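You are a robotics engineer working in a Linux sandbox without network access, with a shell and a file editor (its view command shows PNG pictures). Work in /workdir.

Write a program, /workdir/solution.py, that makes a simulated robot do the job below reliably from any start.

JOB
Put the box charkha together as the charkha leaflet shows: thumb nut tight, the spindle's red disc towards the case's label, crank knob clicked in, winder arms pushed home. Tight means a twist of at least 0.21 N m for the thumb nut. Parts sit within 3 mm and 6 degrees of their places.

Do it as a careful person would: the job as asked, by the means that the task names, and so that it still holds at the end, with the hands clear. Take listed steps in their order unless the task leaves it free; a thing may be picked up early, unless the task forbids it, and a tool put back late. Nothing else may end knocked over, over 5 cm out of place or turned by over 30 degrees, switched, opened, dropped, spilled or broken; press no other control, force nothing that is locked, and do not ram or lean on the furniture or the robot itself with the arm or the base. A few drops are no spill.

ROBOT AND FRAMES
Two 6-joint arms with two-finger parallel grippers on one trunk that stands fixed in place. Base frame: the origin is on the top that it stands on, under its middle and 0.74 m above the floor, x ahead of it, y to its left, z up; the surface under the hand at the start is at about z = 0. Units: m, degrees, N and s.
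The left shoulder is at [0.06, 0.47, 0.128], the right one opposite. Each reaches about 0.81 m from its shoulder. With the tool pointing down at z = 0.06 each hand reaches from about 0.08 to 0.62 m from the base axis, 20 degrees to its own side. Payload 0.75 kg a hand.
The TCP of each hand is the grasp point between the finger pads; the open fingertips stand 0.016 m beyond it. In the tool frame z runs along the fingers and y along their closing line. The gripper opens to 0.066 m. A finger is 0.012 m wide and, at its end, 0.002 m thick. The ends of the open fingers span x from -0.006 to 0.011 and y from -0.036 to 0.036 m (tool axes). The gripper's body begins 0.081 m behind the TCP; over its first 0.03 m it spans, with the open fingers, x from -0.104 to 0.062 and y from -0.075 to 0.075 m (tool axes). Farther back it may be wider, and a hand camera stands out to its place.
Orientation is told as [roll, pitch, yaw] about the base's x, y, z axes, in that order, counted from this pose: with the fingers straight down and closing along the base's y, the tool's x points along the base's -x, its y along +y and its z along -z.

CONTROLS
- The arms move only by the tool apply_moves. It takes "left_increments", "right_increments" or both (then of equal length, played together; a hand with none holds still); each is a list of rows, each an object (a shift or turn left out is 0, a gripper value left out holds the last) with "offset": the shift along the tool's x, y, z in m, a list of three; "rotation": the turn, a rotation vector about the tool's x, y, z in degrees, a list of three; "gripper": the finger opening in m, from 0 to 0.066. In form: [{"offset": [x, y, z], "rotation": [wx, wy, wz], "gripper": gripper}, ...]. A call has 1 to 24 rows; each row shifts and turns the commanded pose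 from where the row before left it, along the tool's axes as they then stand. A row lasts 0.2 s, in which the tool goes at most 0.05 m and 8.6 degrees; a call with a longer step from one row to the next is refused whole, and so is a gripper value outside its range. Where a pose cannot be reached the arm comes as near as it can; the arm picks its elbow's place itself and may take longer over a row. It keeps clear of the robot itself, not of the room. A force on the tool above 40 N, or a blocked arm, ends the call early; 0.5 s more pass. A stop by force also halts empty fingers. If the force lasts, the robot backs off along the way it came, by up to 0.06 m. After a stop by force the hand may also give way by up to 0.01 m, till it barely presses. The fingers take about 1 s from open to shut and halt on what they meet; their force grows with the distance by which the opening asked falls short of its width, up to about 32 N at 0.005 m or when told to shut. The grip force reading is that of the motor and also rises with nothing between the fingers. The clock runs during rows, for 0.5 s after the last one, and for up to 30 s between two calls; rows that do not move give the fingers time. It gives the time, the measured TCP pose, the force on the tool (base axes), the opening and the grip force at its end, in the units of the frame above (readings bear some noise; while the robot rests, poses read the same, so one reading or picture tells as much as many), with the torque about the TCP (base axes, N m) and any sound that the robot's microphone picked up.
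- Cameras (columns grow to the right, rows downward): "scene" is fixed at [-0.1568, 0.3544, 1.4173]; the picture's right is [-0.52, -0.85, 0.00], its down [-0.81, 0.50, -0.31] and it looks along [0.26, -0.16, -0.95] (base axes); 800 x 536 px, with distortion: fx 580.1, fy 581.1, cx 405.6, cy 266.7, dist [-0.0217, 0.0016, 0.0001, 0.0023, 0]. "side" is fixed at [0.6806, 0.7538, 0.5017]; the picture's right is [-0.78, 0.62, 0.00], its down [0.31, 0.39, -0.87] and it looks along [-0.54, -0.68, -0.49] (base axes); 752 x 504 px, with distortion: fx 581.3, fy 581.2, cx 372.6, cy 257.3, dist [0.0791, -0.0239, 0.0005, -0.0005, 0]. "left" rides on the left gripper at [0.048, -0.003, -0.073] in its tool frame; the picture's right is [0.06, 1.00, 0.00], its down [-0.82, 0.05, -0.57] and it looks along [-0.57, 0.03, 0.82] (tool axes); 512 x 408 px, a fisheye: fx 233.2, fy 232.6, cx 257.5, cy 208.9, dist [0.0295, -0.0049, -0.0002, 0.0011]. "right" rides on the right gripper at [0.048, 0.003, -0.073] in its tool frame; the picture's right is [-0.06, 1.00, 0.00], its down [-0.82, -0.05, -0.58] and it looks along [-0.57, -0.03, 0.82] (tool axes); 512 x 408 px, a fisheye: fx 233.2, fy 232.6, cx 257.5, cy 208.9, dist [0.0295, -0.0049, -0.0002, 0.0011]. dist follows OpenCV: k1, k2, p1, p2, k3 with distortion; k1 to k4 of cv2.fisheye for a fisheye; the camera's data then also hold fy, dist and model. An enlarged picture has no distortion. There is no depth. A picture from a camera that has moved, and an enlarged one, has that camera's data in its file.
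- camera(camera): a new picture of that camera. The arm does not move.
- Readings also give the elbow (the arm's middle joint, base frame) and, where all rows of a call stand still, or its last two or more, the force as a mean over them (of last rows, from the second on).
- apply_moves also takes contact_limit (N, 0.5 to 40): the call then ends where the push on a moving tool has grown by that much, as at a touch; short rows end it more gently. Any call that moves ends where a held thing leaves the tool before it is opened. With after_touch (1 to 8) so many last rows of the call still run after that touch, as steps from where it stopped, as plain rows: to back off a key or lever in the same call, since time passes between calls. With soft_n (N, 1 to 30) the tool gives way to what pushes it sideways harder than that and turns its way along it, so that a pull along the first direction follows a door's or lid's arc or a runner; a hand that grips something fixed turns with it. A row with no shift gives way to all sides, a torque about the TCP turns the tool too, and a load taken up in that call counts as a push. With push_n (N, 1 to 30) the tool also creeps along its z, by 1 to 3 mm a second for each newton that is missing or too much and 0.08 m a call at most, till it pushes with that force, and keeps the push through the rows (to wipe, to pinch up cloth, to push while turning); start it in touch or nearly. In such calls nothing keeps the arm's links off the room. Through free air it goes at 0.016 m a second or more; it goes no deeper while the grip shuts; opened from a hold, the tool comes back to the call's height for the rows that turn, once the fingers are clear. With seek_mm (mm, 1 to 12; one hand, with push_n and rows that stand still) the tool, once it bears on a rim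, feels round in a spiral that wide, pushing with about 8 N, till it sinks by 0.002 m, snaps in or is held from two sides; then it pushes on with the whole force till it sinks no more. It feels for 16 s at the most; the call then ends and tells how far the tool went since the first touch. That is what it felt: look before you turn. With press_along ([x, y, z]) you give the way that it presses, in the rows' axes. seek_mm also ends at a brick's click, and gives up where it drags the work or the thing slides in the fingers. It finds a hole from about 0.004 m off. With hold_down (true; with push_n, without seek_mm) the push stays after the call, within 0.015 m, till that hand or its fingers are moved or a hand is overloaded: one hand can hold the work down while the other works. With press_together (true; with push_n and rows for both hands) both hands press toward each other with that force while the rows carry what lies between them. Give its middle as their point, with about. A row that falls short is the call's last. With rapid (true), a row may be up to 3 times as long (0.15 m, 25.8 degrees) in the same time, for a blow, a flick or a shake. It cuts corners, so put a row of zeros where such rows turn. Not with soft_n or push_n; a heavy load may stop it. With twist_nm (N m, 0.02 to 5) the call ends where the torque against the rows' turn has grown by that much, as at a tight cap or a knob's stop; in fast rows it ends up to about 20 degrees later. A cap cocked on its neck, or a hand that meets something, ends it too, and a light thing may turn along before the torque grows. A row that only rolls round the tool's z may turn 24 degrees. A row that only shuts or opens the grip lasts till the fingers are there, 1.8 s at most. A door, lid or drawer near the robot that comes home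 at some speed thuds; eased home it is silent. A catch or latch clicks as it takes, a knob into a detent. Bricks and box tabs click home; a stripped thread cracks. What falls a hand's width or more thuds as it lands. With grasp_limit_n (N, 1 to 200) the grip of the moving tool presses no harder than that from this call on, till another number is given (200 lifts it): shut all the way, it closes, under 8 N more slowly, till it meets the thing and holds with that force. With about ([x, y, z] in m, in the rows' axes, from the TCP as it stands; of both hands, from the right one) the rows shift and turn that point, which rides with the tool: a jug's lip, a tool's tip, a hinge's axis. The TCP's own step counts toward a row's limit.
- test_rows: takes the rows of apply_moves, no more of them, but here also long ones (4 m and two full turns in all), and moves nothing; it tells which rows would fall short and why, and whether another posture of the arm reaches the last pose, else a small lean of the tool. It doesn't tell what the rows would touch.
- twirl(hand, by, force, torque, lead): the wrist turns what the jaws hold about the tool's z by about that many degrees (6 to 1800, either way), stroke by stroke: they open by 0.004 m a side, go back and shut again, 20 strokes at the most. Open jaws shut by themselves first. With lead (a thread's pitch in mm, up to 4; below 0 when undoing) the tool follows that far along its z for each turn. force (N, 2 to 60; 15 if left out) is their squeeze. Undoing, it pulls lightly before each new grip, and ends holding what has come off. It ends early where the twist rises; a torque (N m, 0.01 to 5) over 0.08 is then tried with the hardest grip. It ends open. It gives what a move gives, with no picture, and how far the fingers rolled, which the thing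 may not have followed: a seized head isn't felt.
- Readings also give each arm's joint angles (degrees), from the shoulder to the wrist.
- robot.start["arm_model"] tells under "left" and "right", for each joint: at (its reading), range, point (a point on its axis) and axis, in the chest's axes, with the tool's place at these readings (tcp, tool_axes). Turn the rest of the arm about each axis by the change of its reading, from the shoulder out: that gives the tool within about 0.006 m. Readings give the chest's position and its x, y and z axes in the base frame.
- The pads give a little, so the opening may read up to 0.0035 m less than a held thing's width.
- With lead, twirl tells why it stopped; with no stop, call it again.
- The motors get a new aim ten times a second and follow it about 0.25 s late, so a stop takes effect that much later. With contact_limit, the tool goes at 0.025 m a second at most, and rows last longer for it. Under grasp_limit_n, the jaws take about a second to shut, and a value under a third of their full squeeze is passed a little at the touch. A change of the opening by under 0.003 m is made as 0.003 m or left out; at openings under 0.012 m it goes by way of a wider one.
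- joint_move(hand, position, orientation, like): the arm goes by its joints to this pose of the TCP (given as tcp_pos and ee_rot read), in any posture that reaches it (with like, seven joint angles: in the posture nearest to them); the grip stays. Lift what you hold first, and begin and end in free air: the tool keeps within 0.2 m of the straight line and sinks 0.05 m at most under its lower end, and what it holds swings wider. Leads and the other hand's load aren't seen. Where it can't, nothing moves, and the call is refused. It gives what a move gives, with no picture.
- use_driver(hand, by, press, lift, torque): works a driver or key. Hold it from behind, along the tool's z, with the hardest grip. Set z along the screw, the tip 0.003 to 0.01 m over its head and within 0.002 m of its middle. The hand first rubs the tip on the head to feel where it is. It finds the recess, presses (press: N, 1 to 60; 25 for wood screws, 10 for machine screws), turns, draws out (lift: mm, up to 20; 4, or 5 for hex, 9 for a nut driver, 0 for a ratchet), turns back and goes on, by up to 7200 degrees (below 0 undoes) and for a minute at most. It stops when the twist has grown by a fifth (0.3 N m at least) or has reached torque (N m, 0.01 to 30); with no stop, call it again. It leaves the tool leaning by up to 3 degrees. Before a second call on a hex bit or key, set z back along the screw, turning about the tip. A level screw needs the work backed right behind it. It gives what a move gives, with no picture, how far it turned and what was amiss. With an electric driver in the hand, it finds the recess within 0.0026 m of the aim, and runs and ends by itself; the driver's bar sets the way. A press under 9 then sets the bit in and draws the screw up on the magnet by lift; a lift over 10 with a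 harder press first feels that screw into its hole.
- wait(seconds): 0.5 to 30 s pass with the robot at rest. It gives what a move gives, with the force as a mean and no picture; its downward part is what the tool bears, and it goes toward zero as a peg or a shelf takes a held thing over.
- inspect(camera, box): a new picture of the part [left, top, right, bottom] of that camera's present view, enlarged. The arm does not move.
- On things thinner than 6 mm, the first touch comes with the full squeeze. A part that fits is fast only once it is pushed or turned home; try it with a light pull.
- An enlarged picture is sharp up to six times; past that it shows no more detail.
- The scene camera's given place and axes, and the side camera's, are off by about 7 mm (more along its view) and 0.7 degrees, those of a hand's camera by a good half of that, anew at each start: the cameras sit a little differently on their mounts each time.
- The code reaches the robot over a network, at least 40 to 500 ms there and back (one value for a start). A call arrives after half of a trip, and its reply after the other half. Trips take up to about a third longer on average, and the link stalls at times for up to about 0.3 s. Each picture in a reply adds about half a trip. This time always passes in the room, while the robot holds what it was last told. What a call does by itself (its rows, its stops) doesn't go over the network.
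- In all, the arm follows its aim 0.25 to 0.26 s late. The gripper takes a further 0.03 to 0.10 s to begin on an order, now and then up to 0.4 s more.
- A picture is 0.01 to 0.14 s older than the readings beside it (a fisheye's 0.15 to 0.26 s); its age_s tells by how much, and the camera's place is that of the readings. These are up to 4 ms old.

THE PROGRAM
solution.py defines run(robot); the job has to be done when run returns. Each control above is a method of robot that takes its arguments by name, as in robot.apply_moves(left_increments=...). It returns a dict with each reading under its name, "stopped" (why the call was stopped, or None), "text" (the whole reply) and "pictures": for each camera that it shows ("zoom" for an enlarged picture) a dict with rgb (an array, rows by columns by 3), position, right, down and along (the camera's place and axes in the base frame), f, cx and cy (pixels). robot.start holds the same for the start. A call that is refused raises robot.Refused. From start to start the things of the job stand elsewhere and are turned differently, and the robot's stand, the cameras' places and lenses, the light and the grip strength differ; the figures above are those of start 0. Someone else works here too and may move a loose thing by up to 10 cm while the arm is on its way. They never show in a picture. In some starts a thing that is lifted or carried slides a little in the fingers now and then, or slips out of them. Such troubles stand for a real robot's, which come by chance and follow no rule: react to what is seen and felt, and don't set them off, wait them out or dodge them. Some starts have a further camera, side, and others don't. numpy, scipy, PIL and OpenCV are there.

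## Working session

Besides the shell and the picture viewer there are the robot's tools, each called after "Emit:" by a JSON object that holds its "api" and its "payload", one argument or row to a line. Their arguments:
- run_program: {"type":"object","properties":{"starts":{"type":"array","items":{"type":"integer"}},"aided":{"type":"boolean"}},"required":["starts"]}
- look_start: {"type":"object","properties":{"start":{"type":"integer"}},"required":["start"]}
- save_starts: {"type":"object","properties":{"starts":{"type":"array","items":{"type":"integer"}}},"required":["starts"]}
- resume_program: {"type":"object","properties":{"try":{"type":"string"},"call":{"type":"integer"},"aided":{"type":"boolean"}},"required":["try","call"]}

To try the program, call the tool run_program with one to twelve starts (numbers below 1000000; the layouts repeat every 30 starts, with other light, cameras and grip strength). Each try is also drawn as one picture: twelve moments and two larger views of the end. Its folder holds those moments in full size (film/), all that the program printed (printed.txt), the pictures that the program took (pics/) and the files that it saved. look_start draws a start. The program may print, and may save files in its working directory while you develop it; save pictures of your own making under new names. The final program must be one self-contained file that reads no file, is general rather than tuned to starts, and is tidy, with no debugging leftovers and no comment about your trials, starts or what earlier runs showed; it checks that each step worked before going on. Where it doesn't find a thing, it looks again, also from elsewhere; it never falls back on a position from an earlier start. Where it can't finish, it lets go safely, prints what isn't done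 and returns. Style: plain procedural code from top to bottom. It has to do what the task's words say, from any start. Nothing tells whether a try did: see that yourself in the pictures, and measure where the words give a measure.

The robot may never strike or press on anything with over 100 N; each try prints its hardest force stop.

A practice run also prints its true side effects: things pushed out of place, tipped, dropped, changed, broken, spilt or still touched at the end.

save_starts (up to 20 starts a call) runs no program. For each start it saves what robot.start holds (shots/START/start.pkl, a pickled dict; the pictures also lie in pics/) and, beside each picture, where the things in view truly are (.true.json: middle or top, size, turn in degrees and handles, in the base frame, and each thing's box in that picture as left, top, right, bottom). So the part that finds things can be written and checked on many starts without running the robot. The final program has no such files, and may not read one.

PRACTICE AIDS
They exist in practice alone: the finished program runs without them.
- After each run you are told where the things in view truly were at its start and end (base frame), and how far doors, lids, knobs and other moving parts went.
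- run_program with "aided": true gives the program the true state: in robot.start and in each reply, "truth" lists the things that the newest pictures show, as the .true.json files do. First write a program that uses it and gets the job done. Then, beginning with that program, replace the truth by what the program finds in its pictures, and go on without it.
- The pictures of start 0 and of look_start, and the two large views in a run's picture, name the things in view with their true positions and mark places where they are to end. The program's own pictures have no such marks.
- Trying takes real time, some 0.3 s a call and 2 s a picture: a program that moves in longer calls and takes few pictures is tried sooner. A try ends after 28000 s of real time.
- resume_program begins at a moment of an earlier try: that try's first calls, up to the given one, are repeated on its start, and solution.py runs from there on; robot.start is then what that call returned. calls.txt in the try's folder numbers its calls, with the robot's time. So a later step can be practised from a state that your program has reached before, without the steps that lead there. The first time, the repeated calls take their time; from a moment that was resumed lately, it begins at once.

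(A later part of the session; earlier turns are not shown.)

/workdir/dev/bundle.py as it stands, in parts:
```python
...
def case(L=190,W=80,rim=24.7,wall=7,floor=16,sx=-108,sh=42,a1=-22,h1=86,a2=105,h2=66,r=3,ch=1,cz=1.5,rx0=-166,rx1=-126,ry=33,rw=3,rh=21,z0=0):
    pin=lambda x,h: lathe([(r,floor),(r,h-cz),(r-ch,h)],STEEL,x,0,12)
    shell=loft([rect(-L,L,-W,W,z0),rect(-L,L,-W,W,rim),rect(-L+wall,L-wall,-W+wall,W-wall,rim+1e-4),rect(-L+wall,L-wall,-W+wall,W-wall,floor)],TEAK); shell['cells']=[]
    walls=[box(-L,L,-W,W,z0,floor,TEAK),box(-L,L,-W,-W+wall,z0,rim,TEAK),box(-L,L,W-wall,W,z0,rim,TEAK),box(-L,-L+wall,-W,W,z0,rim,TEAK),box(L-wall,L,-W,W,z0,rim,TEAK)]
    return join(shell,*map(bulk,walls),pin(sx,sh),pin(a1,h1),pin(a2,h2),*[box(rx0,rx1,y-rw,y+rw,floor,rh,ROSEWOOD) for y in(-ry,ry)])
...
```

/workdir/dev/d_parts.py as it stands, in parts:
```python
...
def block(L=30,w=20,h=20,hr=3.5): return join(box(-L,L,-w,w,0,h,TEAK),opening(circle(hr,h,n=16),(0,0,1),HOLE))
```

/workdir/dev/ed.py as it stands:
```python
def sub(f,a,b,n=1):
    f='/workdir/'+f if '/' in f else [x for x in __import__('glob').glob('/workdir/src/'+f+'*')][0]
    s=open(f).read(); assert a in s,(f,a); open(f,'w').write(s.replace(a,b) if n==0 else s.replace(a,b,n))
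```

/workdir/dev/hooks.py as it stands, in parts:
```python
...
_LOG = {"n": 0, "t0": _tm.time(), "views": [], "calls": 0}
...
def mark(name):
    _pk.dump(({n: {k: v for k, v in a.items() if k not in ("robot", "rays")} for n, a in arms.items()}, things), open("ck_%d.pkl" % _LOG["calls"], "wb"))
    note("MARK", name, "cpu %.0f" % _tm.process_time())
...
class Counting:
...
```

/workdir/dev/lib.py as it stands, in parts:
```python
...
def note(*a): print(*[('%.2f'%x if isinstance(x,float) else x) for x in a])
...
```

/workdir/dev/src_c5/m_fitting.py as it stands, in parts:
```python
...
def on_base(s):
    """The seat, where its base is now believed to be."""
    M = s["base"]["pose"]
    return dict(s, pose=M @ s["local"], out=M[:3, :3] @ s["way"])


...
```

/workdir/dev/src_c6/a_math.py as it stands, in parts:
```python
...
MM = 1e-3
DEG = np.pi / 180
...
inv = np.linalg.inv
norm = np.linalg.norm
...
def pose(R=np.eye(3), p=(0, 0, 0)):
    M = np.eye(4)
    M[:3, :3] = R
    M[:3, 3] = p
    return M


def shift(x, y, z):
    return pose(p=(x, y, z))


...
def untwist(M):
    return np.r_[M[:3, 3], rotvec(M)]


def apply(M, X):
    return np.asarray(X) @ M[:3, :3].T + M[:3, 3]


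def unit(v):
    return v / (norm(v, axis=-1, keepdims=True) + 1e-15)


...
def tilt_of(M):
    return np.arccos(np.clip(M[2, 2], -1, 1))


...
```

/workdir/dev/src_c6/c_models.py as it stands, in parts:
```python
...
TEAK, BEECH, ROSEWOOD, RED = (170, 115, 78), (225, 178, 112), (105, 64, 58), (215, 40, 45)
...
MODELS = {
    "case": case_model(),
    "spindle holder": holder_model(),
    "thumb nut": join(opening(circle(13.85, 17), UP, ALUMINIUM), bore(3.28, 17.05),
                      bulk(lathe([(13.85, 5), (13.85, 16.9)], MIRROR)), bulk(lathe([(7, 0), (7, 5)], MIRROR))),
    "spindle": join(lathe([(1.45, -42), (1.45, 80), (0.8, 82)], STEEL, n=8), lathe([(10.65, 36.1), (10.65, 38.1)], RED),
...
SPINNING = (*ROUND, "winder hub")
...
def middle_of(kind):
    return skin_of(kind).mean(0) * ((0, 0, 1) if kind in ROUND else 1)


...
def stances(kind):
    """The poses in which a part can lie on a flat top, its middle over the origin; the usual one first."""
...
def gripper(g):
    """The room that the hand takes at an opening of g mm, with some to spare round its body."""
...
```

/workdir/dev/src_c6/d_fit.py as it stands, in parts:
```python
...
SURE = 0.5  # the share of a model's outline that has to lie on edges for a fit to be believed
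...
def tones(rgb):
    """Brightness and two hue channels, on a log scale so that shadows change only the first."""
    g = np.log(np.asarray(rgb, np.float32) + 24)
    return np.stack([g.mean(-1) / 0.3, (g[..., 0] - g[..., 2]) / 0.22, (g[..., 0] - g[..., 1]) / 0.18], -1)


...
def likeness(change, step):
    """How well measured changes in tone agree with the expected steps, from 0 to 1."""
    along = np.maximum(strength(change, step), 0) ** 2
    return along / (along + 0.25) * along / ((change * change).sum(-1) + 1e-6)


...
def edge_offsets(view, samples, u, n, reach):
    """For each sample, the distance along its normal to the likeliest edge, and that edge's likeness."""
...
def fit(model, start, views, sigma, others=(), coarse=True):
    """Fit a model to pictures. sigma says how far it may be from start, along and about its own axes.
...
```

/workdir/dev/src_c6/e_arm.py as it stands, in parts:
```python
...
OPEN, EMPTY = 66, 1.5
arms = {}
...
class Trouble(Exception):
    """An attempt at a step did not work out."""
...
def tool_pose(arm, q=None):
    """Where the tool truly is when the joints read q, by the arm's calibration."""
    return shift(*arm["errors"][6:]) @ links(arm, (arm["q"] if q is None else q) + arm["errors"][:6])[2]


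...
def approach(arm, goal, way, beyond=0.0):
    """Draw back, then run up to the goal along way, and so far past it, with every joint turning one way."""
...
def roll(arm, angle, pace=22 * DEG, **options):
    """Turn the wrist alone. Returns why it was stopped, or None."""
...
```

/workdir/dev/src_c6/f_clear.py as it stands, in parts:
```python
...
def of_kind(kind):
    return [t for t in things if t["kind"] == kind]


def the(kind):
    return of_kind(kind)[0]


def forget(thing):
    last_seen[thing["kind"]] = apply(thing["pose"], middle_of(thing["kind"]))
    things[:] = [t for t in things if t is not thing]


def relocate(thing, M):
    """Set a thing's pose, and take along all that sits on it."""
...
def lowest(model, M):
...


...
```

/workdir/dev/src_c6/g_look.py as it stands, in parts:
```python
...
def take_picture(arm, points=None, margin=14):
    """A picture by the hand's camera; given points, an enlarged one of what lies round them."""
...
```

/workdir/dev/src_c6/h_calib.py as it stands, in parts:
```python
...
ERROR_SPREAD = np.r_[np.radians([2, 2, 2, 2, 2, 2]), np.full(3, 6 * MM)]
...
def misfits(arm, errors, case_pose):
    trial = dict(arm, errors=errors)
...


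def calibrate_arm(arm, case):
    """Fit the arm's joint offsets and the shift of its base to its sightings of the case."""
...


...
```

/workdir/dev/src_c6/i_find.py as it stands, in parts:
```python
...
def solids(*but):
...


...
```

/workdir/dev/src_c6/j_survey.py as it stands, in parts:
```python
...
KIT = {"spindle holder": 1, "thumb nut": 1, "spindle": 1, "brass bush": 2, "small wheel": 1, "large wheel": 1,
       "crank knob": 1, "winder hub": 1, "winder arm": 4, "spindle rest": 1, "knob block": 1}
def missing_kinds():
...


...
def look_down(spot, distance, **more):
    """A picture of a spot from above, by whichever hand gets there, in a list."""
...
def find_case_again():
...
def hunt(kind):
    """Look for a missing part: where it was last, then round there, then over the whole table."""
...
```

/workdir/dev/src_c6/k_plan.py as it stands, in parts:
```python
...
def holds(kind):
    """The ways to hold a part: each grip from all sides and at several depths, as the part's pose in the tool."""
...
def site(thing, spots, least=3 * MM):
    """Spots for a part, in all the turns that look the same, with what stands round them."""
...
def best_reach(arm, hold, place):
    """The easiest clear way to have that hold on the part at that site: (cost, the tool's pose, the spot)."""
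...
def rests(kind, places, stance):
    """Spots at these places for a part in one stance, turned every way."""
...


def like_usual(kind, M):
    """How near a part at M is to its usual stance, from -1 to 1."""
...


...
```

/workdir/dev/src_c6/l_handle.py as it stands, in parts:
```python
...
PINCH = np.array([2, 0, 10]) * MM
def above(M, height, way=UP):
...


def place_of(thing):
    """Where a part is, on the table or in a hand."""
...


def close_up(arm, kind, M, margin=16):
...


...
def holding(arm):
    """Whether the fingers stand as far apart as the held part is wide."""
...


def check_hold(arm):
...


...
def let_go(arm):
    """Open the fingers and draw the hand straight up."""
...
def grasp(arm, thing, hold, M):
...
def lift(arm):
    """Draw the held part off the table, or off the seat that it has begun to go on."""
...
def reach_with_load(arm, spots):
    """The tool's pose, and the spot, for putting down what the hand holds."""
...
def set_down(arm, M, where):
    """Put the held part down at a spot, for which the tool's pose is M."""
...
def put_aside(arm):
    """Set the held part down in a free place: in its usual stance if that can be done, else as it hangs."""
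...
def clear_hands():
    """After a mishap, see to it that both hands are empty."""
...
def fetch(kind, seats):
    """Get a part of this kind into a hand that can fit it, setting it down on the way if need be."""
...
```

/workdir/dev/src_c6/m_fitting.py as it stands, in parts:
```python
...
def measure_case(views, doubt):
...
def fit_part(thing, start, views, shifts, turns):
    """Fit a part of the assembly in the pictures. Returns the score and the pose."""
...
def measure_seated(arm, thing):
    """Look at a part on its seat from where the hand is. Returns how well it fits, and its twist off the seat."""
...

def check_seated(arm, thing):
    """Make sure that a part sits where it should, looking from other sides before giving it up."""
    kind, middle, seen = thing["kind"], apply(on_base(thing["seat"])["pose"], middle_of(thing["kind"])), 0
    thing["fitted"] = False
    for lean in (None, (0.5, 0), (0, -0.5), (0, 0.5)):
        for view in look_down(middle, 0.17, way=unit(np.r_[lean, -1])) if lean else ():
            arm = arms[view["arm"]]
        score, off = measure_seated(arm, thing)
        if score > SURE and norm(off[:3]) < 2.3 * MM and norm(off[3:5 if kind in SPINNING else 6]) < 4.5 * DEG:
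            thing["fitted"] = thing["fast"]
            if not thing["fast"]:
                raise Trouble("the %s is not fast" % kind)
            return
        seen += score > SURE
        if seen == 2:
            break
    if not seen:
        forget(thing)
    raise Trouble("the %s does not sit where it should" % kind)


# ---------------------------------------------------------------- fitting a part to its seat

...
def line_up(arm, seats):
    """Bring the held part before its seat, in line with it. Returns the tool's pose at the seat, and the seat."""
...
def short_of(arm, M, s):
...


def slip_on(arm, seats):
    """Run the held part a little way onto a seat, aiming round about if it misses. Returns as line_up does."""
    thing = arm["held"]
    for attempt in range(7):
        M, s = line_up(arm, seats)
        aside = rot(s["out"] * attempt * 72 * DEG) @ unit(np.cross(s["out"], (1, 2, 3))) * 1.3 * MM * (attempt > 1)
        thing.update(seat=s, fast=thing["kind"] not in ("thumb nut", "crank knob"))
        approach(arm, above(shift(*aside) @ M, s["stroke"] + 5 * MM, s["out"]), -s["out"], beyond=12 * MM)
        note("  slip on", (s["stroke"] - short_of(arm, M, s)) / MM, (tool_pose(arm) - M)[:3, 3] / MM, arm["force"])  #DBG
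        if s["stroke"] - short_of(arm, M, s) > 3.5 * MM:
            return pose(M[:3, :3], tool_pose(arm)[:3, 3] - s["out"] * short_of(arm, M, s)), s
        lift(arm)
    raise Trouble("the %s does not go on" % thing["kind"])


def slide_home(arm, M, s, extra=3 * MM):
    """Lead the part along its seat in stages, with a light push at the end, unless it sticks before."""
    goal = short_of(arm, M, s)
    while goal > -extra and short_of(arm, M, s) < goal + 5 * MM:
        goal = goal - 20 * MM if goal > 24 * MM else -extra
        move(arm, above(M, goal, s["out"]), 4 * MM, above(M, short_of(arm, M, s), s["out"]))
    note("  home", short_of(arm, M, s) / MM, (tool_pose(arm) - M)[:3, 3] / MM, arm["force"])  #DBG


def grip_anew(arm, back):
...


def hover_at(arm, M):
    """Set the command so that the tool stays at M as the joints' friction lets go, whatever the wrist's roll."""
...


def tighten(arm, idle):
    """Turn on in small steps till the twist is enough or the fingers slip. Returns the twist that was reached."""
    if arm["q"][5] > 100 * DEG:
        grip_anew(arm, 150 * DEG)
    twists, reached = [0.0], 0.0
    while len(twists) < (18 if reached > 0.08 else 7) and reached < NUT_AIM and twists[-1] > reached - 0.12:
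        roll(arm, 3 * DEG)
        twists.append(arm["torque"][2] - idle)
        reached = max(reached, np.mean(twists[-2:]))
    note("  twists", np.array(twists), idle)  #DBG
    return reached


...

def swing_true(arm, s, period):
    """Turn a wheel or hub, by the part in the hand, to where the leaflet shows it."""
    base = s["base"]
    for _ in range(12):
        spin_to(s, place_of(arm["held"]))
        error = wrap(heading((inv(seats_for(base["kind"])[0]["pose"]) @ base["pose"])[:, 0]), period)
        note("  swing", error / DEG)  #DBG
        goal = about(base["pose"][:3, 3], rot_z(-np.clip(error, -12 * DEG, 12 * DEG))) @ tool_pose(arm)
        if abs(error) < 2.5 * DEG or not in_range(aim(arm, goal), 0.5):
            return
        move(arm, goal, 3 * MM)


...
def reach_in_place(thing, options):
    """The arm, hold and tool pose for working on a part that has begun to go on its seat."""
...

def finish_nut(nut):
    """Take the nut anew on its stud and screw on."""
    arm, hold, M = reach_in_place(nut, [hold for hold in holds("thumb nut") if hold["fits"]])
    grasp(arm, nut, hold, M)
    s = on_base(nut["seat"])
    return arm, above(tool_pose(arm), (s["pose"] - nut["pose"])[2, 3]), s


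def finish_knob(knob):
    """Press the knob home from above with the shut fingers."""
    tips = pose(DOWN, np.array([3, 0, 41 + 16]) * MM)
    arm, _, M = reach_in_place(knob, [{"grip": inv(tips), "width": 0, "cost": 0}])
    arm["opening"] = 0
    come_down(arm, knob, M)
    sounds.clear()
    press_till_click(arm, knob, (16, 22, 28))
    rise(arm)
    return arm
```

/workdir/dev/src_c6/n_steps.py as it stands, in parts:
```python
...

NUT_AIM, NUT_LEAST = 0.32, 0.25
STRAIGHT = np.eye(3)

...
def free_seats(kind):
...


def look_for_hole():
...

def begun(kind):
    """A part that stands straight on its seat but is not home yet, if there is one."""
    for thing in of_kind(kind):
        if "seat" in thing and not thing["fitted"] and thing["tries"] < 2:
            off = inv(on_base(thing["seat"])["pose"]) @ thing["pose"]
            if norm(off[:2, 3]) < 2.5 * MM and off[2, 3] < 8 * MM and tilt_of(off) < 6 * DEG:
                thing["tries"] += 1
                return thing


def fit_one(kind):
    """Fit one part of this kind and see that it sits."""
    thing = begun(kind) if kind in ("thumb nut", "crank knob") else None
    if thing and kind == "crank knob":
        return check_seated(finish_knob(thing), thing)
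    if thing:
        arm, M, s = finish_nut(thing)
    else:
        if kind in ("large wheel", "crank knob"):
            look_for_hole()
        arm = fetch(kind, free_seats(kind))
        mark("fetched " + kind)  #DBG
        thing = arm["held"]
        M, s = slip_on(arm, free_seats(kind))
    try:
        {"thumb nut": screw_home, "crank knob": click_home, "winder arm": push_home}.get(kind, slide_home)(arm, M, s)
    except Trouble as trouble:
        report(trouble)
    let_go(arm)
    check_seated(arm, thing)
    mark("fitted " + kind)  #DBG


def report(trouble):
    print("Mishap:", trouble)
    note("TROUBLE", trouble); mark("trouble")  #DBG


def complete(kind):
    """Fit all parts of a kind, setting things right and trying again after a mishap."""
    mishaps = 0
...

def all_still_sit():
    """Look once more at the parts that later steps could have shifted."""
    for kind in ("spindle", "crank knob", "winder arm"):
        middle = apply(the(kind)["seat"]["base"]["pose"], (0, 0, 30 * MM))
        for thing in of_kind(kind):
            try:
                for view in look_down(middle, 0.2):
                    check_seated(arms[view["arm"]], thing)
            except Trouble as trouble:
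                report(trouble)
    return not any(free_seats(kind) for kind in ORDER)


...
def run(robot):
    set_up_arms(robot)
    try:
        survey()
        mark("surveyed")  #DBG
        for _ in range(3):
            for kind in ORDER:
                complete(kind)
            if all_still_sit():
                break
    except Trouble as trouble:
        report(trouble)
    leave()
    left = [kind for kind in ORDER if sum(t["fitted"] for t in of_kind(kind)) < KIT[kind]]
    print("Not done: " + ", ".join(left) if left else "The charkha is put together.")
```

```bash
cd /workdir/dev; cat x_b.py; cat ed.py; cat ../runs/025*/log.txt | cut -c1-220 | head -40; for s in 32 33 34 35 37 38; do echo == $s; grep -E "twists|stroke" ../runs/023_start$s/log.txt | head -9 | cut -c1-200; done
```

```text
def run(robot):
    robot = Counting(robot)
    _LOG["calls"] = 160; restore(robot, "/workdir/runs/023_start37/ck_176.pkl")
    L = arms["left"]; nut = L["held"]; lose_command(L); L["opening"] = L["told"] = 0
    def truth():
        r = robot.camera(camera="left")
        t = [t for t in (r["truth"]["things"] if isinstance(r["truth"], dict) else r["truth"]) if t["name"] == "thumb nut"]
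        return t[0] if t else {}
    note(truth())
    def yaw(): return truth().get("yaw")
    roll(L, 200 * DEG, 14 * DEG, twist_nm=0.15); note("seated", L["torque"][2], yaw(), L["q"][5] / DEG)
    y0 = yaw()
    def regrip(padx, tipz, q5):
        L["held"] = None
        set_fingers(L, 40); rise(L)
        s = on_base(nut["seat"]); nut["pose"] = s["pose"]
        R = tool_pose(L, np.r_[L["q"][:5], q5 * DEG])[:3, 0]
        M = nut["pose"] @ pose(rot_z(heading(-R) - heading(nut["pose"][:, 0])) @ DOWN) @ shift(-padx * MM, 0, -(16 + tipz) * MM)
        move(L, above(M, 35 * MM)); rest(L); measure_case([take_picture(L)], 2)
        M = shift(*(on_base(nut["seat"])["pose"] - s["pose"])[:3, 3]) @ M; nut["pose"] = on_base(nut["seat"])["pose"]
        off = come_down(L, nut, M); set_fingers(L, 0)
        return off
    for padx, tipz, pace in ((0, 4, 3), (3, 3, 3), (3, 3, 12), (0, 4, 12), (5, 3, 3), (3, 7, 3), (3, 3, 0), (0, 4, 0)):
        off = regrip(padx, tipz, 40)
        y = yaw(); back = wrap((y0 + 4 - y) * DEG)
        roll(L, -abs(back) - 4 * DEG, 6 * DEG); note("  loosened", y, yaw(), L["torque"][2], L["width"])
        off = regrip(padx, tipz, 0)
        out = [(yaw(), L["width"])]
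        for k in range(3):
            p0 = tool_pose(L)
            if pace: roll(L, 23.9 * DEG, pace * DEG); tq = [L["torque"][2]]
            else: tq = [(roll(L, 4 * DEG), L["torque"][2])[1] for _ in range(6)]
            out.append((yaw(), np.round(tq, 2).tolist(), round(L["width"], 1), np.round((inv(p0) @ tool_pose(L))[:3, 3] / MM, 1).tolist()))
            if L["width"] < 20: break
        note("VAR", padx, tipz, pace, off / MM, out)
def sub(f,a,b,n=1):
    f='/workdir/'+f if '/' in f else [x for x in __import__('glob').glob('/workdir/src/'+f+'*')][0]
    s=open(f).read(); assert a in s,(f,a); open(f,'w').write(s.replace(a,b) if n==0 else s.replace(a,b,n))
[p0 5s c162] {'name': 'thumb nut', 'centre': [0.249, 0.139, 0.038], 'size': [0.028, 0.028, 0.017], 'yaw': -82.0, 'tilt': 0, 'foot_top_z': [0.029, 0.046]}
[p0 11s c164] seated -0.18 167.00 -40.59
[p1 21s c171]   case 0.90 [-1.58  1.08 -0.16] [-0.05 -0.4   0.21]
[p2 24s c174]   look thumb nut [np.float64(0.68)] [ 0.33 -0.01  0.48] [-0.03  0.03 -0.37]
[p2 26s c175]     settle [-0.38  0.37  0.06] 0.37 [ 0.13 -0.03  0.03 -0.32  0.11  0.49]
[p2 33s c180]   loosened 167.00 167.00 -0.15 26.60
[p3 41s c185]   case 0.93 [ 0.14  0.31 -0.26] [ 0.15  0.1  -0.  ]
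[p4 44s c188]   look thumb nut [np.float64(0.74)] [ 0.32 -0.21  0.35] [-0.03 -0.    0.13]
[p4 45s c189]     settle [ 0.3  -0.29 -1.18] 0.23 [ 0.04  0.24 -0.09 -0.05 -0.04 -0.14]
[p4 63s c198] VAR 0 4 3 [ 1.12 -0.37  0.44] [(167.0, 26.4), (157.0, [0.23], 26.7, [1.4, 1.2, -0.3]), (157.0, [-0.05], 24.2, [3.0, 3.2, 0.3]), (157.0, [-0.03], 0.0, [2.0, 3.2, -0.2])]
[p5 72s c204]   case 0.67 [-4.17 -3.14  0.24] [-0.21  0.09  0.61]
[p6 75s c207]   look thumb nut [np.float64(0.72)] [ 0.34 -7.29  0.47] [ 0.    0.   -0.16]
[p6 77s c208]     settle [-1.24  0.41 -1.18] 0.28 [-0.19 -0.14  0.46  0.13 -0.46 -0.03]
[p6 79s c209]     settle [ 0.6  -0.07  0.4 ] 0.38 [ 0.17  0.07 -0.19 -0.21  0.21 -0.05]
[p6 89s c214]   loosened 157.00 173.00 -0.12 26.60
[p7 96s c219]   case 0.91 [ 0.09 -7.22 -0.23] [ 0.16 -0.23 -0.05]
[p8 101s c222]   look thumb nut [np.float64(0.66)] [ 0.35 -0.    0.4 ] [-0.    0.    0.37]
[p8 103s c223]     settle [-0.63  0.06 -0.57] 0.14 [-0.06 -0.08  0.24 -0.04 -0.28 -0.1 ]
[p8 124s c232] VAR 3 3 3 [ 0.05 -0.13 -0.99] [(173.0, 26.9), (161.0, [0.13], 27.0, [0.8, -1.0, 0.2]), (156.0, [0.26], 27.0, [-1.4, -1.7, -0.2]), (156.0, [0.3], 26.6, [-1.0, -2.2, -0.1])]
[p9 133s c237]   case 0.91 [0.23 0.07 0.12] [-0.15  0.08 -0.04]
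[p10 137s c240]   look thumb nut [np.float64(0.74)] [ 0.25 -0.3   0.34] [-0.   -0.01 -0.12]
[p10 138s c241]     settle [-0.89  0.74 -0.95] 0.58 [ 0.09  0.11  0.04 -0.34  0.21  0.6 ]
[p10 146s c246]   loosened 156.00 171.00 -0.11 26.60
[p11 154s c251]   case 0.92 [-0.73 -0.1   0.05] [0.23 0.04 0.1 ]
[p12 158s c254]   look thumb nut [np.float64(0.74)] [ 0.54 -0.17 -0.06] [-0.01  0.    0.13]
[p12 160s c255]     settle [-1.57  0.17 -1.3 ] 0.61 [-0.16  0.24 -0.08 -0.05  0.32  0.23]
[p12 161s c256]     settle [-0.91  0.34  0.35] 0.06 [-0.06 -0.17  0.18 -0.06 -0.04 -0.04]
[p12 176s c265] VAR 3 3 12 [-0.19 -0.37 -0.12] [(171.0, 26.9), (160.0, [0.14], 27.2, [0.2, -1.2, -0.0]), (157.0, [0.27], 27.0, [-1.2, -1.7, 0.1]), (156.0, [0.38], 26.7, [-0.5, -1.7, -0.1])]
[p13 184s c270]   case 0.90 [0.75 0.21 0.13] [-0.19 -0.2  -0.14]
[p14 187s c273]   look thumb nut [np.float64(0.67)] [ 0.13 -0.1   0.56] [ 0.01 -0.01  0.37]
[p14 189s c274]     settle [ 0.24 -0.16 -0.06] 0.26 [ 0.03  0.05 -0.06 -0.02  0.02  0.3 ]
[p14 197s c279]   loosened 156.00 169.00 -0.08 26.60
[p15 205s c284]   case 0.93 [-0.12  0.19 -0.12] [0.09 0.18 0.04]
[p16 208s c287]   look thumb nut [np.float64(0.67)] [ 0.2  -0.14  0.69] [0.   0.03 0.41]
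[p16 210s c288]     settle [-0.66  0.16 -1.2 ] 0.57 [-0.01  0.34 -0.23 -0.13  0.43  0.21]
[p16 227s c297] VAR 0 4 12 [-0.55 -0.58 -0.8 ] [(169.0, 26.599999999999998), (156.0, [0.34], 27.0, [2.0, 0.7, -0.1]), (155.0, [0.14], 25.0, [0.6, 2.6, -0.3]), (156.0, [-0.04], 0.0, [4.2, 5.2, 0.3])]
[p17 234s c303]   case 0.87 [-5.38 -9.09 -0.04] [-0.11 -0.01  0.58]
[p18 238s c306]   look thumb nut [np.float64(0.61)] [ 0.14 -0.01  0.67] [-0.03 -0.    0.49]
[p18 239s c307]     settle [ 0.13  0.4  -0.97] 0.26 [ 0.13  0.13  0.01 -0.2   0.02  0.32]
[p18 248s c312]   loosened 156.00 172.00 -0.16 26.60
== 32
[p48 413s c136]     stroke [ 0.31 -1.19  1.94] 0.08 26.80
[p48 437s c140]     stroke [-0.03 -0.69  1.1 ] 0.05 26.80
[p48 462s c144]     stroke [-0.49  0.71  0.64] 0.02 26.50
[p48 487s c148]     stroke [0.02 0.81 0.14] 0.08 27.00
[p48 511s c152]     stroke [-0.17  0.8  -0.04] 0.03 26.50
[p48 539s c156]     stroke [-0.04  0.8  -0.32] -0.02 26.80
[p48 566s c160]     stroke [-0.07  0.72 -0.45] 0.12 27.00
[p48 589s c168]   twists [0.   0.17 0.22 0.18 0.21 0.15 0.04] 0.07
[p48 589s c168]     stroke [1.64 2.65 0.33] 0.12 26.30
== 33
[p48 446s c136]     stroke [-0.09 -0.28  3.84] 0.06 26.80
[p48 471s c140]     stroke [-0.3   0.33  3.24] 0.06 26.50
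[p48 496s c144]     stroke [-0.89  0.21  2.36] 0.08 27.00
[p48 519s c148]     stroke [-0.8   0.49  1.97] 0.05 26.50
[p48 546s c152]     stroke [-1.41  0.77  1.49] 0.05 26.80
[p48 573s c156]     stroke [-1.1   0.7   1.27] 0.06 26.80
[p48 601s c160]     stroke [-0.9   0.67  1.09] -0.02 26.30
[p48 628s c170]   twists [ 0.    0.17  0.29  0.29  0.31  0.26  0.24  0.22 -0.02] 0.06
== 34
[p59 650s c179]     stroke [ 0.33 -0.92  3.09] 0.09 27.10
[p59 673s c183]     stroke [ 0.23 -1.24  2.4 ] 0.09 27.10
[p59 698s c187]     stroke [-0.19 -0.71  1.88] 0.03 26.50
[p59 725s c191]     stroke [-0.65  0.59  2.01] 0.07 27.10
[p59 752s c195]     stroke [ 0.12 -0.01  1.3 ] 0.02 27.10
[p59 782s c199]     stroke [ 0.01 -0.41  1.29] 0.04 26.90
[p59 814s c203]     stroke [-0.65  0.6   1.11] 0.06 27.30
[p59 848s c213]   twists [0.   0.18 0.24 0.27 0.26 0.22 0.22 0.15 0.01] 0.07
== 35
[p48 430s c134]     stroke [ 0.35 -0.46  3.74] 0.05 26.60
[p48 456s c138]     stroke [ 0.58 -0.74  2.95] 0.04 26.90
[p48 483s c142]     stroke [ 0.48 -0.67  2.18] 0.03 26.40
[p48 508s c146]     stroke [-0.54 -0.2   1.79] 0.03 26.90
[p48 534s c150]     stroke [-0.66  0.1   1.39] 0.08 26.90
[p48 562s c154]     stroke [-0.11 -1.14  1.37] 0.06 26.20
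[p48 591s c158]     stroke [-0.84 -0.59  0.99] 0.07 26.90
[p48 607s c163]   twists [ 0.    0.12  0.09 -0.03] 0.06
[p48 607s c163]     stroke [-1.26  0.36  1.12] 0.07 26.60
== 37
[p48 470s c136]     stroke [ 0.07 -0.81  2.66] 0.04 26.90
[p48 497s c140]     stroke [ 0.06 -0.81  2.16] 0.02 27.00
[p48 523s c144]     stroke [ 0.08 -0.07  1.64] 0.09 26.90
[p48 554s c148]     stroke [-0.   -0.14  0.99] 0.06 27.00
[p48 588s c152]     stroke [-0.09  0.53  0.84] 0.05 27.00
[p48 618s c156]     stroke [-0.67  0.52  0.84] 0.04 26.40
[p48 648s c160]     stroke [-0.61  0.14  0.61] 0.05 27.00
[p48 687s c175]   twists [ 0.   -0.03  0.05  0.09  0.12  0.14  0.19  0.25  0.15  0.22  0.22  0.18  0.19  0.04] 0.05
[p48 687s c175]     stroke [2.19 2.18 2.15] 0.05 26.60
== 38
[p48 514s c136]     stroke [-0.27 -0.87  2.87] 0.07 26.70
[p48 544s c140]     stroke [-0.64 -0.07  1.96] 0.06 26.90
[p48 575s c144]     stroke [-0.47 -0.14  1.34] 0.01 26.30
[p48 605s c148]     stroke [-0.38 -0.34  0.94] 0.05 27.00
[p48 637s c152]     stroke [-0.38 -0.17  0.46] 0.06 26.60
[p48 667s c156]     stroke [-0.5  -0.58  0.26] 0.07 26.60
[p48 700s c160]     stroke [-1.17 -0.05  0.33] 0.07 27.00
[p48 744s c173]   twists [0.   0.11 0.07 0.17 0.17 0.22 0.23 0.28 0.28 0.32 0.2  0.07] 0.07
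```

```bash
cd /workdir; grep -l -E "left the|leaves the|slipped|no longer" runs/*/replies.txt; grep -h -i -E "^heard|stopped" runs/02[0-3]*/replies.txt | sed 's/[0-9.]\+/N/g' | sort | uniq -c | sort -rn | head -20; grep -n -B4 -A7 -E "cut short.*(held|left the|slip)" runs/02[0-3]*/log.txt | grep -v settle | cut -c1-170 | sed 's/np.float64//g; s/runs.//; s/log.txt//' | head -60
```

```text
runs/021_start19/replies.txt
runs/023_start32/replies.txt
runs/023_start34/replies.txt
runs/023_start37/replies.txt
runs/023_start38/replies.txt
runs/025_start37/replies.txt
     12 stopped in row N (left hand): the torque grew by the amount asked; the commanded pose is now the measured one
      5 stopped in row N (left hand): the held thing left the tool; the commanded pose is now the measured one
      4 heard: snap
      3 stopped in row N (right hand): the held thing left the tool; the commanded pose is now the measured one
      1 heard: thud
021_start19/-44-[p37 327s c93]   at grasp [ 0.31 -0.76 -1.13] [-0.01 -0.2   0.1 ]
021_start19/-45-[p38 339s c97]   grip thumb nut 0.62 [ 0.53 -0.26 -0.07] [-0.02  0.14 -0.02] w 26.40
021_start19/:46:[p38 346s c98] cut short right stopped in row 9 (right hand): the held thing left the tool; the commanded pose is now the measured one []
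021_start19/-47-[p38 346s c98] TROUBLE the right hand was stopped on its way (stopped in row 9 (right hand): the held thing left the tool; the commanded pose 
--
023_start34/-22-[p29 206s c65]   at grasp [-0.04  0.64 -0.04]
023_start34/-23-[p30 219s c69]   grip spindle holder 0.74 [0.39 0.32 0.4 ] [ 0.17  0.1  -0.42] w 57.30
023_start34/-24-[p30 219s c69] MARK fetched spindle holder cpu 16
023_start34/:25:[p30 224s c70] cut short left stopped in row 6 (left hand): the held thing left the tool; the commanded pose is now the measured one []
023_start34/-26-[p30 224s c70] TROUBLE the left hand was stopped on its way (stopped in row 6 (left hand): the held thing left the tool; the commanded pose is
023_start34/-27-[p30 224s c70] MARK trouble cpu 16
023_start34/-28-[p32 240s c76] found spindle holder 0.70 [0.25 0.3  0.  ] 0.01
023_start34/-29-[p32 241s c76] plan spindle holder 0.63 left goal width 58 depth 0.39 least 3.00 tilt 7.51
023_start34/-30-[p33 255s c79]   look spindle holder [(0.73), (-0.0)] [-0.36 -0.39 -1.25] [ 0.01 -0.26 -0.28]
023_start34/-32-[p33 261s c81]   at grasp [-0.26 -0.08 -0.45]
--
023_start34/-207-[p105 1409s c415]   look large wheel [(0.91)] [ 0.27 -0.36 -0.26] [-0.14  0.16  1.14]
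023_start34/-210-[p105 1418s c418]   at grasp [-0.25 -0.93 -0.26]
023_start34/:211:[p105 1425s c420] cut short right stopped in row 4 (right hand): the held thing left the tool; the commanded pose is now the measured one []
023_start34/-212-[p105 1425s c420] TROUBLE the right hand was stopped (stopped in row 4 (right hand): the held thing left the tool; the commanded pose is now 
023_start34/-213-[p105 1425s c420] MARK trouble cpu 45
023_start34/-214-[p107 1438s c426] found large wheel 0.66 [ 0.13 -0.29  0.  ] 0.00
023_start34/-215-[p109 1447s c430]   part large wheel 0.96 [1.05 0.58 0.85] [0.02 0.15 0.  ]
023_start34/-216-[p109 1447s c430]   hole 5.15 296.00 1.00
023_start34/-217-[p109 1479s c485] plan large wheel 0.13 right goal width 30.60 depth 0.00 least 3.00 tilt 7.53
023_start34/-218-[p110 1485s c488]   look large wheel [(0.91)] [ 0.1  -0.04 -0.41] [-0.1   0.16 -0.15]
--
023_start37/-104-[p61 895s c232]   grip thumb nut 0.61 [-0.19 -0.05  1.14] [-0.28  4.85 -0.04] w 27.00
023_start37/-105-[p62 898s c233]   case 0.19 [ 2.68 -2.75  5.34] [ 0.31 -0.03  0.18]
023_start37/-106-[p62 898s c233] TROUBLE the case is not seen clearly
023_start37/-107-[p62 898s c233] MARK trouble cpu 26
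023_start37/:108:[p62 907s c235] cut short left stopped in row 7 (left hand): the held thing left the tool; the commanded pose is now the measured one []
023_start37/-109-[p62 907s c235] TROUBLE the left hand was stopped on its way (stopped in row 7 (left hand): the held thing left the tool; the commanded pose 
023_start37/-110-[p62 907s c235] MARK trouble cpu 26
023_start37/-111-[p64 937s c243] case again [(0.07930268141440071), (0.8881845488740191)] [0.08 0.07 0.  ]
023_start37/-112-[p86 1091s c290] cut short left None ["left hand out of reach, approached as far as the arm can: row 19 (row 19: the arm would meet the robot
023_start37/-113-[p86 1093s c291] cut short left None ["left hand out of reach, approached as far as the arm can: row 1 (row 1: the arm would meet the robot's
023_start37/-114-[p86 1095s c292] cut short left None ["left hand out of reach, approached as far as the arm can: row 1 (row 1: the arm would meet the robot's
023_start37/-115-[p97 1169s c316] TROUBLE the thumb nut is not to be found
--
023_start38/-222-[p102 1472s c360] TROUBLE there is no place to put the crank knob down
023_start38/-223-[p102 1472s c360] MARK trouble cpu 53
023_start38/-224-[p102 1475s c361] TROUBLE there is no place to put the crank knob down
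023_start38/-225-[p102 1475s c361] MARK trouble cpu 53
023_start38/:226:[p102 1483s c362] cut short right stopped in row 13 (right hand): the held thing left the tool; the commanded pose is now the measured one []
023_start38/-227-[p102 1483s c362] TROUBLE the right hand was stopped on its way (stopped in row 13 (right hand): the held thing left the tool; the commanded 
023_start38/-228-[p102 1483s c362] MARK trouble cpu 53
023_start38/-229-[p102 1483s c362] END cpu 53
```

```bash
cd /workdir/dev; cat > e7a.py <<'E'
from ed import sub
# ---- fit: bleed term
sub('d_','''    """For each sample, the distance along its normal to the likeliest edge, and that edge's likeness."""''',
'''    """For each sample, the likeliest edge along its normal: its change in tone, its distance and its likeness."""''')
sub('d_','''    return s[j] + np.clip(0.25 * (a - c) / np.minimum(a - 2 * b + c, -1e-6), -0.5, 0.5), like[i, j]''',
'''    return change[i, j + 1], s[j] + np.clip(0.25 * (a - c) / np.minimum(a - 2 * b + c, -1e-6), -0.5, 0.5), like[i, j]''')
sub('d_','''    Returns the pose, the share of its outline that lies on like edges, and the pose's covariance.
    """
    spread = np.diag(sigma) if np.ndim(sigma) == 1 else sigma
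    prior = inv(spread @ spread.T)
    M, H, score = start, prior, 0.0
    for stage, reaches in enumerate([(), (4, 3), (2.5, 2, 2)]):
        if stage == 0 and not coarse:
            continue
''','''    Blur shifts an edge towards its darker side, so that shift is fitted too, for each of the three tones.
    Returns the pose, the share of its outline that lies on like edges, and the pose's covariance.
    """
    spread = np.diag(sigma) if np.ndim(sigma) == 1 else sigma
    prior = np.diag([0, 0, 0, 0, 0, 0, 8.0, 16, 16])
    prior[:6, :6] = inv(spread @ spread.T)
    M, H, score = start, prior, 0.0
    for stage, reaches in enumerate([(), (4, 3), (2.5, 2, 2)]):
''')
sub('d_','def fit(model, start, views, sigma, others=(), coarse=True):','def fit(model, start, views, sigma, others=()):')
sub('d_','return start, 0.0, inv(prior)','return start, 0.0, spread @ spread.T')
sub('d_','''                d, like = edge_offsets(view, samples, u, n, reach)
                rows.append(np.c_[(n[:, None] @ J)[:, 0], d, like, samples["weight"]])
            rows = np.vstack(rows)
            J, d, like, weight = rows[:, :6], *rows[:, 6:].T
            x, away = np.zeros(6), untwist(inv(start) @ M)''','''                change, d, like = edge_offsets(view, samples, u, n, reach)
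                rows.append(np.c_[(n[:, None] @ J)[:, 0], np.tanh(change / 3), d, like, samples["weight"]])
            rows = np.vstack(rows)
            J, d, like, weight = rows[:, :9], *rows[:, 9:].T
            x, away = np.zeros(9), np.r_[untwist(inv(start) @ M), 0, 0, 0]''')
sub('d_','            M = M @ twist(x)\n','            M = M @ twist(x[:6])\n')
sub('d_','return M, score, inv(H)','return M, score, inv(H)[:6, :6]')
sub('h_','''def calibrate_arm(arm, case):
    """Fit the arm's joint offsets and the shift of its base to its sightings of the case."""
    arm["errors"] = least_squares(lambda e: misfits(arm, e, case["pose"]), arm["errors"], x_scale=ERROR_SPREAD,
                                  ftol=1e-4).x


def calibrate_both(case):
    """The same for both arms at once, with the place of the case free as well."""''','''def calibrate_both(case):
    """Fit the arms' joint offsets, the shifts of their bases and the place of the case to all sightings of it."""''')
# ---- winder arm colour
sub('c_','TEAK, BEECH, ROSEWOOD, RED = (170, 115, 78), (225, 178, 112), (105, 64, 58), (215, 40, 45)',
 'TEAK, BEECH, MAPLE, ROSEWOOD, RED = (170, 115, 78), (225, 178, 112), (238, 200, 135), (105, 64, 58), (215, 40, 45)')
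sub('c_','(44.1, 6.08))], BEECH)','(44.1, 6.08))], MAPLE)')
sub('c_','(3.05, 39.1)], BEECH, 37.1','(3.05, 39.1)], MAPLE, 37.1')
# ---- grip measure
sub('l_','''    R, shifts, turns = K[:3, :3], np.array([1.5, 0.6, 1.2]) * MM, np.array([0.6, 2.5, 1.2]) * DEG
    spread = np.block([[R * shifts, np.cross(apply(K, PINCH), R.T).T * turns], [0 * R, R * turns]])
    seen, score, _ = fit(MODELS[kind], place_of(thing), views, doubt * spread, solids())
''','''    R, shifts, turns = K[:3, :3], np.array([1.5, 0.6, 1.2]) * MM, np.array([0.6, 2.5, 1.2]) * DEG
    spread = np.block([[R * shifts, np.cross(apply(K, PINCH), R.T).T * turns], [0 * R, R * turns]])
    # Seen from above, a winder arm hardly shows a slight swing, so it is taken to have none at first.
    steady = (1, 1, 1, 1, 0.15 if kind == "winder arm" else 1, 1)
    seen, score, _ = fit(MODELS[kind], place_of(thing), views, doubt * spread * steady, solids())
''')
sub('l_','''    thing["failed"].append(id(hold))
''','''    thing["failed"].append(id(hold))
    if thing["kind"] != "large wheel":
        thing["pose"] = M @ hold["grip"]
''')
sub('l_','''    M = above(M, lowest(MODELS[thing["kind"]], where["pose"]) - lowest(MODELS[thing["kind"]], M @ thing["grip"]))
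''','''    model = MODELS[thing["kind"]]
    M = above(M, lowest(model, where["pose"]) - min(lowest(model, M @ thing["grip"]), lowest(gripper(OPEN), M)))
''')
sub('l_','''def reach_with_load(arm, spots):''','''def reach_with_load(arm, spots, least=-1 * MM):''')
sub('l_','best_reach(arm, thing, site(thing, spots, -1 * MM))','best_reach(arm, thing, site(thing, spots, least))')
sub('l_','set_down(arm, *reach_with_load(arm, [stopover]))','set_down(arm, *reach_with_load(arm, [stopover], -3 * MM))')
sub('l_','''    for stance in [*sorted(stances(kind), key=lambda stance: -like_usual(kind, stance)), hanging]:
        _, M, where = best_reach(arm, thing, site(thing, rests(kind, places, stance), -1 * MM))
''','''    for stance in [*sorted(stances(kind), key=lambda stance: -like_usual(kind, stance)), hanging]:
        least = -20 * MM if stance is hanging else -3 * MM
        _, M, where = best_reach(arm, thing, site(thing, rests(kind, places, stance), least))
''')
# ---- knob holds
sub('k_','''                        found.append({"grip": inv(tool), "width": width, "cost": 0.06 * (8 - depth) + 0.3 * (not fits),
                                      "fits": fits and (kind != "thumb nut" or angle == 0)})
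''','''                        hides_pin = kind == "crank knob" and unit(apply(tool, EYE))[2] > np.cos(35 * DEG)
                        found.append({"grip": inv(tool), "width": width,
                                      "cost": 0.06 * (8 - depth) + (1.5 * hides_pin if fits else 0.3),
                                      "fits": fits and (kind != "thumb nut" or angle == 0)})
''')
sub('k_','REGRASP_COST = 1.2\n','REGRASP_COST = 1.2\nEYE = np.array([48, 0, -73]) * MM\n')
# ---- case optional
sub('m_','''def measure_case(views, doubt):
''','''def measure_case(views, doubt):
    """Fit the case in the pictures. Returns whether they show it clearly."""
''')
sub('m_','''    case["doubted"] = score < SURE
    if case["doubted"]:
        raise Trouble("the case is not seen clearly")
    relocate(case, M)
''','''    if score > SURE:
        relocate(case, M)
    return score > SURE


def lose_sight(thing):
    the("case")["doubted"] = True
    raise Trouble("the %s is not seen clearly" % thing["kind"])
''')
sub('m_','''        measure_case([wide, take_picture(arm, mouth[None])] if in_view else [wide], doubt)
        return
    measure_case([wide], doubt)
    views = [wide, close_up(arm, base["kind"], base["pose"])]
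    score, M = fit_part(base, base["pose"], views, (0.7, 0.7, 0.5), (0.4, 0.4, 2 * doubt))
''','''        if not measure_case([wide, take_picture(arm, mouth[None])] if in_view else [wide], doubt):
            lose_sight(base)
        return
    shifts = np.array([0.7, 0.7, 0.5]) * (1 if measure_case([wide], doubt) else max(1, doubt))
    views = [wide, close_up(arm, base["kind"], base["pose"])]
    score, M = fit_part(base, base["pose"], views, shifts, (0.4, 0.4, 2 * doubt))
''')
sub('m_','views, (0.7, 0.7, 0.5), (0.4, 0.4, 5))','views, shifts, (0.4, 0.4, 5))')
sub('m_','''        raise Trouble("the %s is not seen clearly" % base["kind"])
''','''        lose_sight(base)
''')
E
python3 e7a.py; cd ..; grep -n "coarse" src/*.py; python3 - <<'E'
import re
s=open('/workdir/src/m_fitting.py').read()
a=s.index('def check_seated'); b=s.index('# ---------------------------------------------------------------- fitting a part')
s=s[:a]+'''def sits(thing, off):
    """Whether a part that lies by this twist off its seat is home."""
    way = thing["seat"]["local"][:3, :3].T @ thing["seat"]["way"]
    turned = off[3:5 if thing["kind"] in SPINNING else 6]
    return off[:3] @ way < 2.3 * MM and norm(off[:3]) < 4 * MM and norm(turned) < 4.5 * DEG


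def check_seated(arm, thing):
    """Make sure that a part sits where it should, looking from other sides before giving it up."""
    kind, seen = thing["kind"], 0
    thing["fitted"] = False
    for look, lean in enumerate((None, (0.5, 0), (0, -0.5), (0, 0.5))):
        if look == 1 and not seen:
            find_case_again()
        middle = apply(on_base(thing["seat"])["pose"], middle_of(kind))
        for view in look_down(middle, 0.17, way=unit(np.r_[lean, -1])) if lean else ():
            arm = arms[view["arm"]]
        try:
            score, off = measure_seated(arm, thing)
        except Trouble:
            continue
        if score > SURE and sits(thing, off):
            thing["fitted"] = thing["fast"]
            return
        seen += score > SURE
        if seen == 2:
            break
    if not seen:
        forget(thing)
    raise Trouble("the %s does not sit where it should" % kind)


'''+s[b:]
a=s.index('def slip_on'); b=s.index('def slide_home')
s=s[:a]+'''def slip_on(arm, seats):
    """Run the held part a little way onto a seat, aiming round about if it misses. Returns as line_up does."""
    thing = arm["held"]
    for ahead, aside in ((0, 0), (0, 0), (1.6, 0), (-1.6, 0), (0, 1.5), (0, -1.5), (3.2, 0), (-3.2, 0)):
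        M, s = line_up(arm, seats)
        aim_off = (ahead * np.cross(M[:3, 1], s["out"]) + aside * M[:3, 1]) * MM
        thing.update(seat=s, fast=thing["kind"] not in ("thumb nut", "crank knob"))
        approach(arm, above(shift(*aim_off) @ M, s["stroke"] + 5 * MM, s["out"]), -s["out"], beyond=12 * MM)
        note("  slip on", (s["stroke"] - short_of(arm, M, s)) / MM, (tool_pose(arm) - M)[:3, 3] / MM, arm["force"])  #DBG
        if s["stroke"] - short_of(arm, M, s) > 3.5 * MM:
            return pose(M[:3, :3], tool_pose(arm)[:3, 3] - s["out"] * short_of(arm, M, s)), s
        lift(arm)
    raise Trouble("the %s does not go on" % thing["kind"])


'''+s[b:]
a=s.index('def tighten'); b=s.index('def swing_true')
s=s[:a]+'''def twist_on(arm, enough, steps):
    """Turn the nut on in small steps till the twist is enough or it works out of the pads. Returns the twist."""
    twists, reached = [0.0], 0.0
    while len(twists) <= (steps if reached > 0.08 else 7) and reached < enough and holding(arm, 2.4):
        roll(arm, 4 * DEG)
        twists.append(arm["torque"][2] - np.median(arm["idle twists"]))
        reached = max(reached, np.mean(twists[-2:]))
    note("  twists", np.array(twists), np.median(arm["idle twists"]), arm["width"])  #DBG
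    return reached


def run_down(arm, M, s):
    """Run the nut down its thread with long strokes of the wrist, till it is snug."""
    nut, M, start = arm["held"], above(M, 2 * MM), tool_pose(arm)
    hover_at(arm, M)
    for _ in range(16):
        if roll(arm, 160 * DEG - arm["command"][5], 14 * DEG, twist_nm=0.15):
            check_hold(arm)
            hover_at(arm, M)
            if arm["q"][5] > 130 * DEG:
                grip_anew(arm, 150 * DEG)
            nut["snug"] = twist_on(arm, 0.11, 7) > 0.1
            if nut["snug"]:
                break
        else:
            arm["idle twists"].append(arm["torque"][2])
            relocate(s["base"], shift(*(tool_pose(arm) - start)[:2, 3], 0) @ s["base"]["pose"])
            start = tool_pose(arm)
            grip_anew(arm, 320 * DEG)
        note("    stroke", (tool_pose(arm) - M)[:3, 3] / MM, arm["idle twists"][-1], arm["width"])  #DBG


def tighten(arm, M, s):
    """Give the snug nut its last twist; if that falls short several times, the best is taken as it is."""
    nut = arm["held"]
    twist = twist_on(arm, NUT_AIM, 16)
    nut.update(snug=twist > 0.08, twists=[*nut.get("twists", []), twist])
    nut["fast"] = twist > NUT_ENOUGH or nut["snug"] and len(nut["twists"]) >= 4


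'''+s[b:]
a=s.index('def finish_nut'); b=s.index('def finish_knob')
s=s[:a]+'''def take_nut_anew(nut):
    """Take the nut on its stud: on the wrist's axis to run it down, once it is snug where the pads are widest."""
    deeper = shift(2.8 * MM, 0, -0.7 * MM) if nut.get("snug") else np.eye(4)
    arm, hold, M = reach_in_place(nut, [dict(hold, grip=deeper @ hold["grip"]) for hold in holds("thumb nut") if hold["fits"]])
    grasp(arm, nut, hold, M)
    s = on_base(nut["seat"])
    return arm, above(tool_pose(arm), (s["pose"] - nut["pose"])[2, 3]), s


'''+s[b:]
open('/workdir/src/m_fitting.py','w').write(s)
s=open('/workdir/src/n_steps.py').read()
a=s.index('def begun'); b=s.index('def all_still_sit')
s=s[:a]+'''def begun(kind):
    """The nut or the knob, if it stands straight on its seat but is not fast yet."""
    for thing in of_kind(kind):
        if "seat" in thing and (kind == "thumb nut" or kind == "crank knob" and thing["tries"] < 2):
            off = inv(on_base(thing["seat"])["pose"]) @ thing["pose"]
            if norm(off[:2, 3]) < 4 * MM and off[2, 3] < 9 * MM and tilt_of(off) < 6 * DEG:
                thing["tries"] += 1
                return thing


def fit_one(kind):
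    """Fit one part of this kind, or go on with one that is begun, and see that it sits."""
    thing = begun(kind)
    if thing and kind == "crank knob":
        return check_seated(finish_knob(thing), thing)
    if thing:
        arm, M, s = take_nut_anew(thing)
    else:
        if kind in ("large wheel", "crank knob"):
            look_for_hole()
        arm = fetch(kind, free_seats(kind))
        mark("fetched " + kind)  #DBG
        thing = arm["held"]
        thing["snug"] = False
        M, s = slip_on(arm, free_seats(kind))
    drive_home = {"thumb nut": tighten if thing["snug"] else run_down, "crank knob": click_home, "winder arm": push_home}
    try:
        drive_home.get(kind, slide_home)(arm, M, s)
    except Trouble as trouble:
        report(trouble)
    let_go(arm)
    check_seated(arm, thing)
    mark("fitted " + kind)  #DBG


def report(trouble):
    print("Mishap:", trouble)
    note("TROUBLE", trouble); mark("trouble")  #DBG


def complete(kind):
    """Fit all parts of a kind, setting things right and trying again after a mishap."""
    for _ in range(8 + 2 * KIT[kind]):
        if not free_seats(kind):
            return
        try:
            clear_hands()
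            if the("case").get("doubted"):
                find_case_again()
            if kind in missing_kinds():
                hunt(kind)
            fit_one(kind)
        except Trouble as trouble:
            report(trouble)
    if free_seats(kind):
        raise Trouble("the %s cannot be fitted" % kind)


'''+s[b:]
s=s.replace('NUT_AIM, NUT_LEAST = 0.32, 0.25\n','NUT_AIM, NUT_ENOUGH, NUT_TIGHT = 0.31, 0.255, 0.21\n')
s=s.replace('''    print("Not done: "''','''    left += ["thumb nut tight" for nut in of_kind("thumb nut") if max(nut.get("twists", [0])) < NUT_TIGHT]
    print("Not done: "''')
open('/workdir/src/n_steps.py','w').write(s)
E
cd dev; python3 - <<'E'
from ed import sub
sub('l_','''def holding(arm):
    """Whether the fingers stand as far apart as the held part is wide."""
    width = arm["held"]["width"]
    return max(0.3 * width, width - 6) < arm["width"] < width + 4''','''def holding(arm, give=6):
    """Whether the fingers stand as far apart as the held part is wide, less what their pads may give."""
    width = arm["held"]["width"]
    return max(0.3 * width, width - give) < arm["width"] < width + 4''')
sub('e_','''"parked": False, "sightings": []}''','''"parked": False, "sightings": [], "idle twists": [0.07]}''')
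sub('l_','''                if "seat" in thing:
                    lift(arm)
                put_aside(arm)''','''                if "seat" in thing:
                    lift(arm)
                put_aside(arm)''')
E
cat > x_full.py <<'E'
_run = run
_report = report
class _Cap(Exception): pass
def report(trouble):
    _report(trouble)
    _LOG["mishaps"] = _LOG.get("mishaps", 0) + 1
    t = _LOG["last"].get("time_s", 0)
    if _LOG["mishaps"] >= 7 or (t > 1500 and _LOG["mishaps"] >= 3): raise _Cap()
def run(robot):
    import traceback
    try: _run(Counting(robot))
    except _Cap: note("CAPPED"); print("capped")
    except Exception: note("CRASH", traceback.format_exc()); raise
    note("END", "cpu %.0f" % _tm.process_time())
E
cd ..; ./build.sh x_full; python3 dev/undefined.py
```

```text
src/d_fit.py:138:    """A coarse-to-fine random search for the twist that lays the samples on like edges."""
2348 solution.py
unused {'restore'}
```

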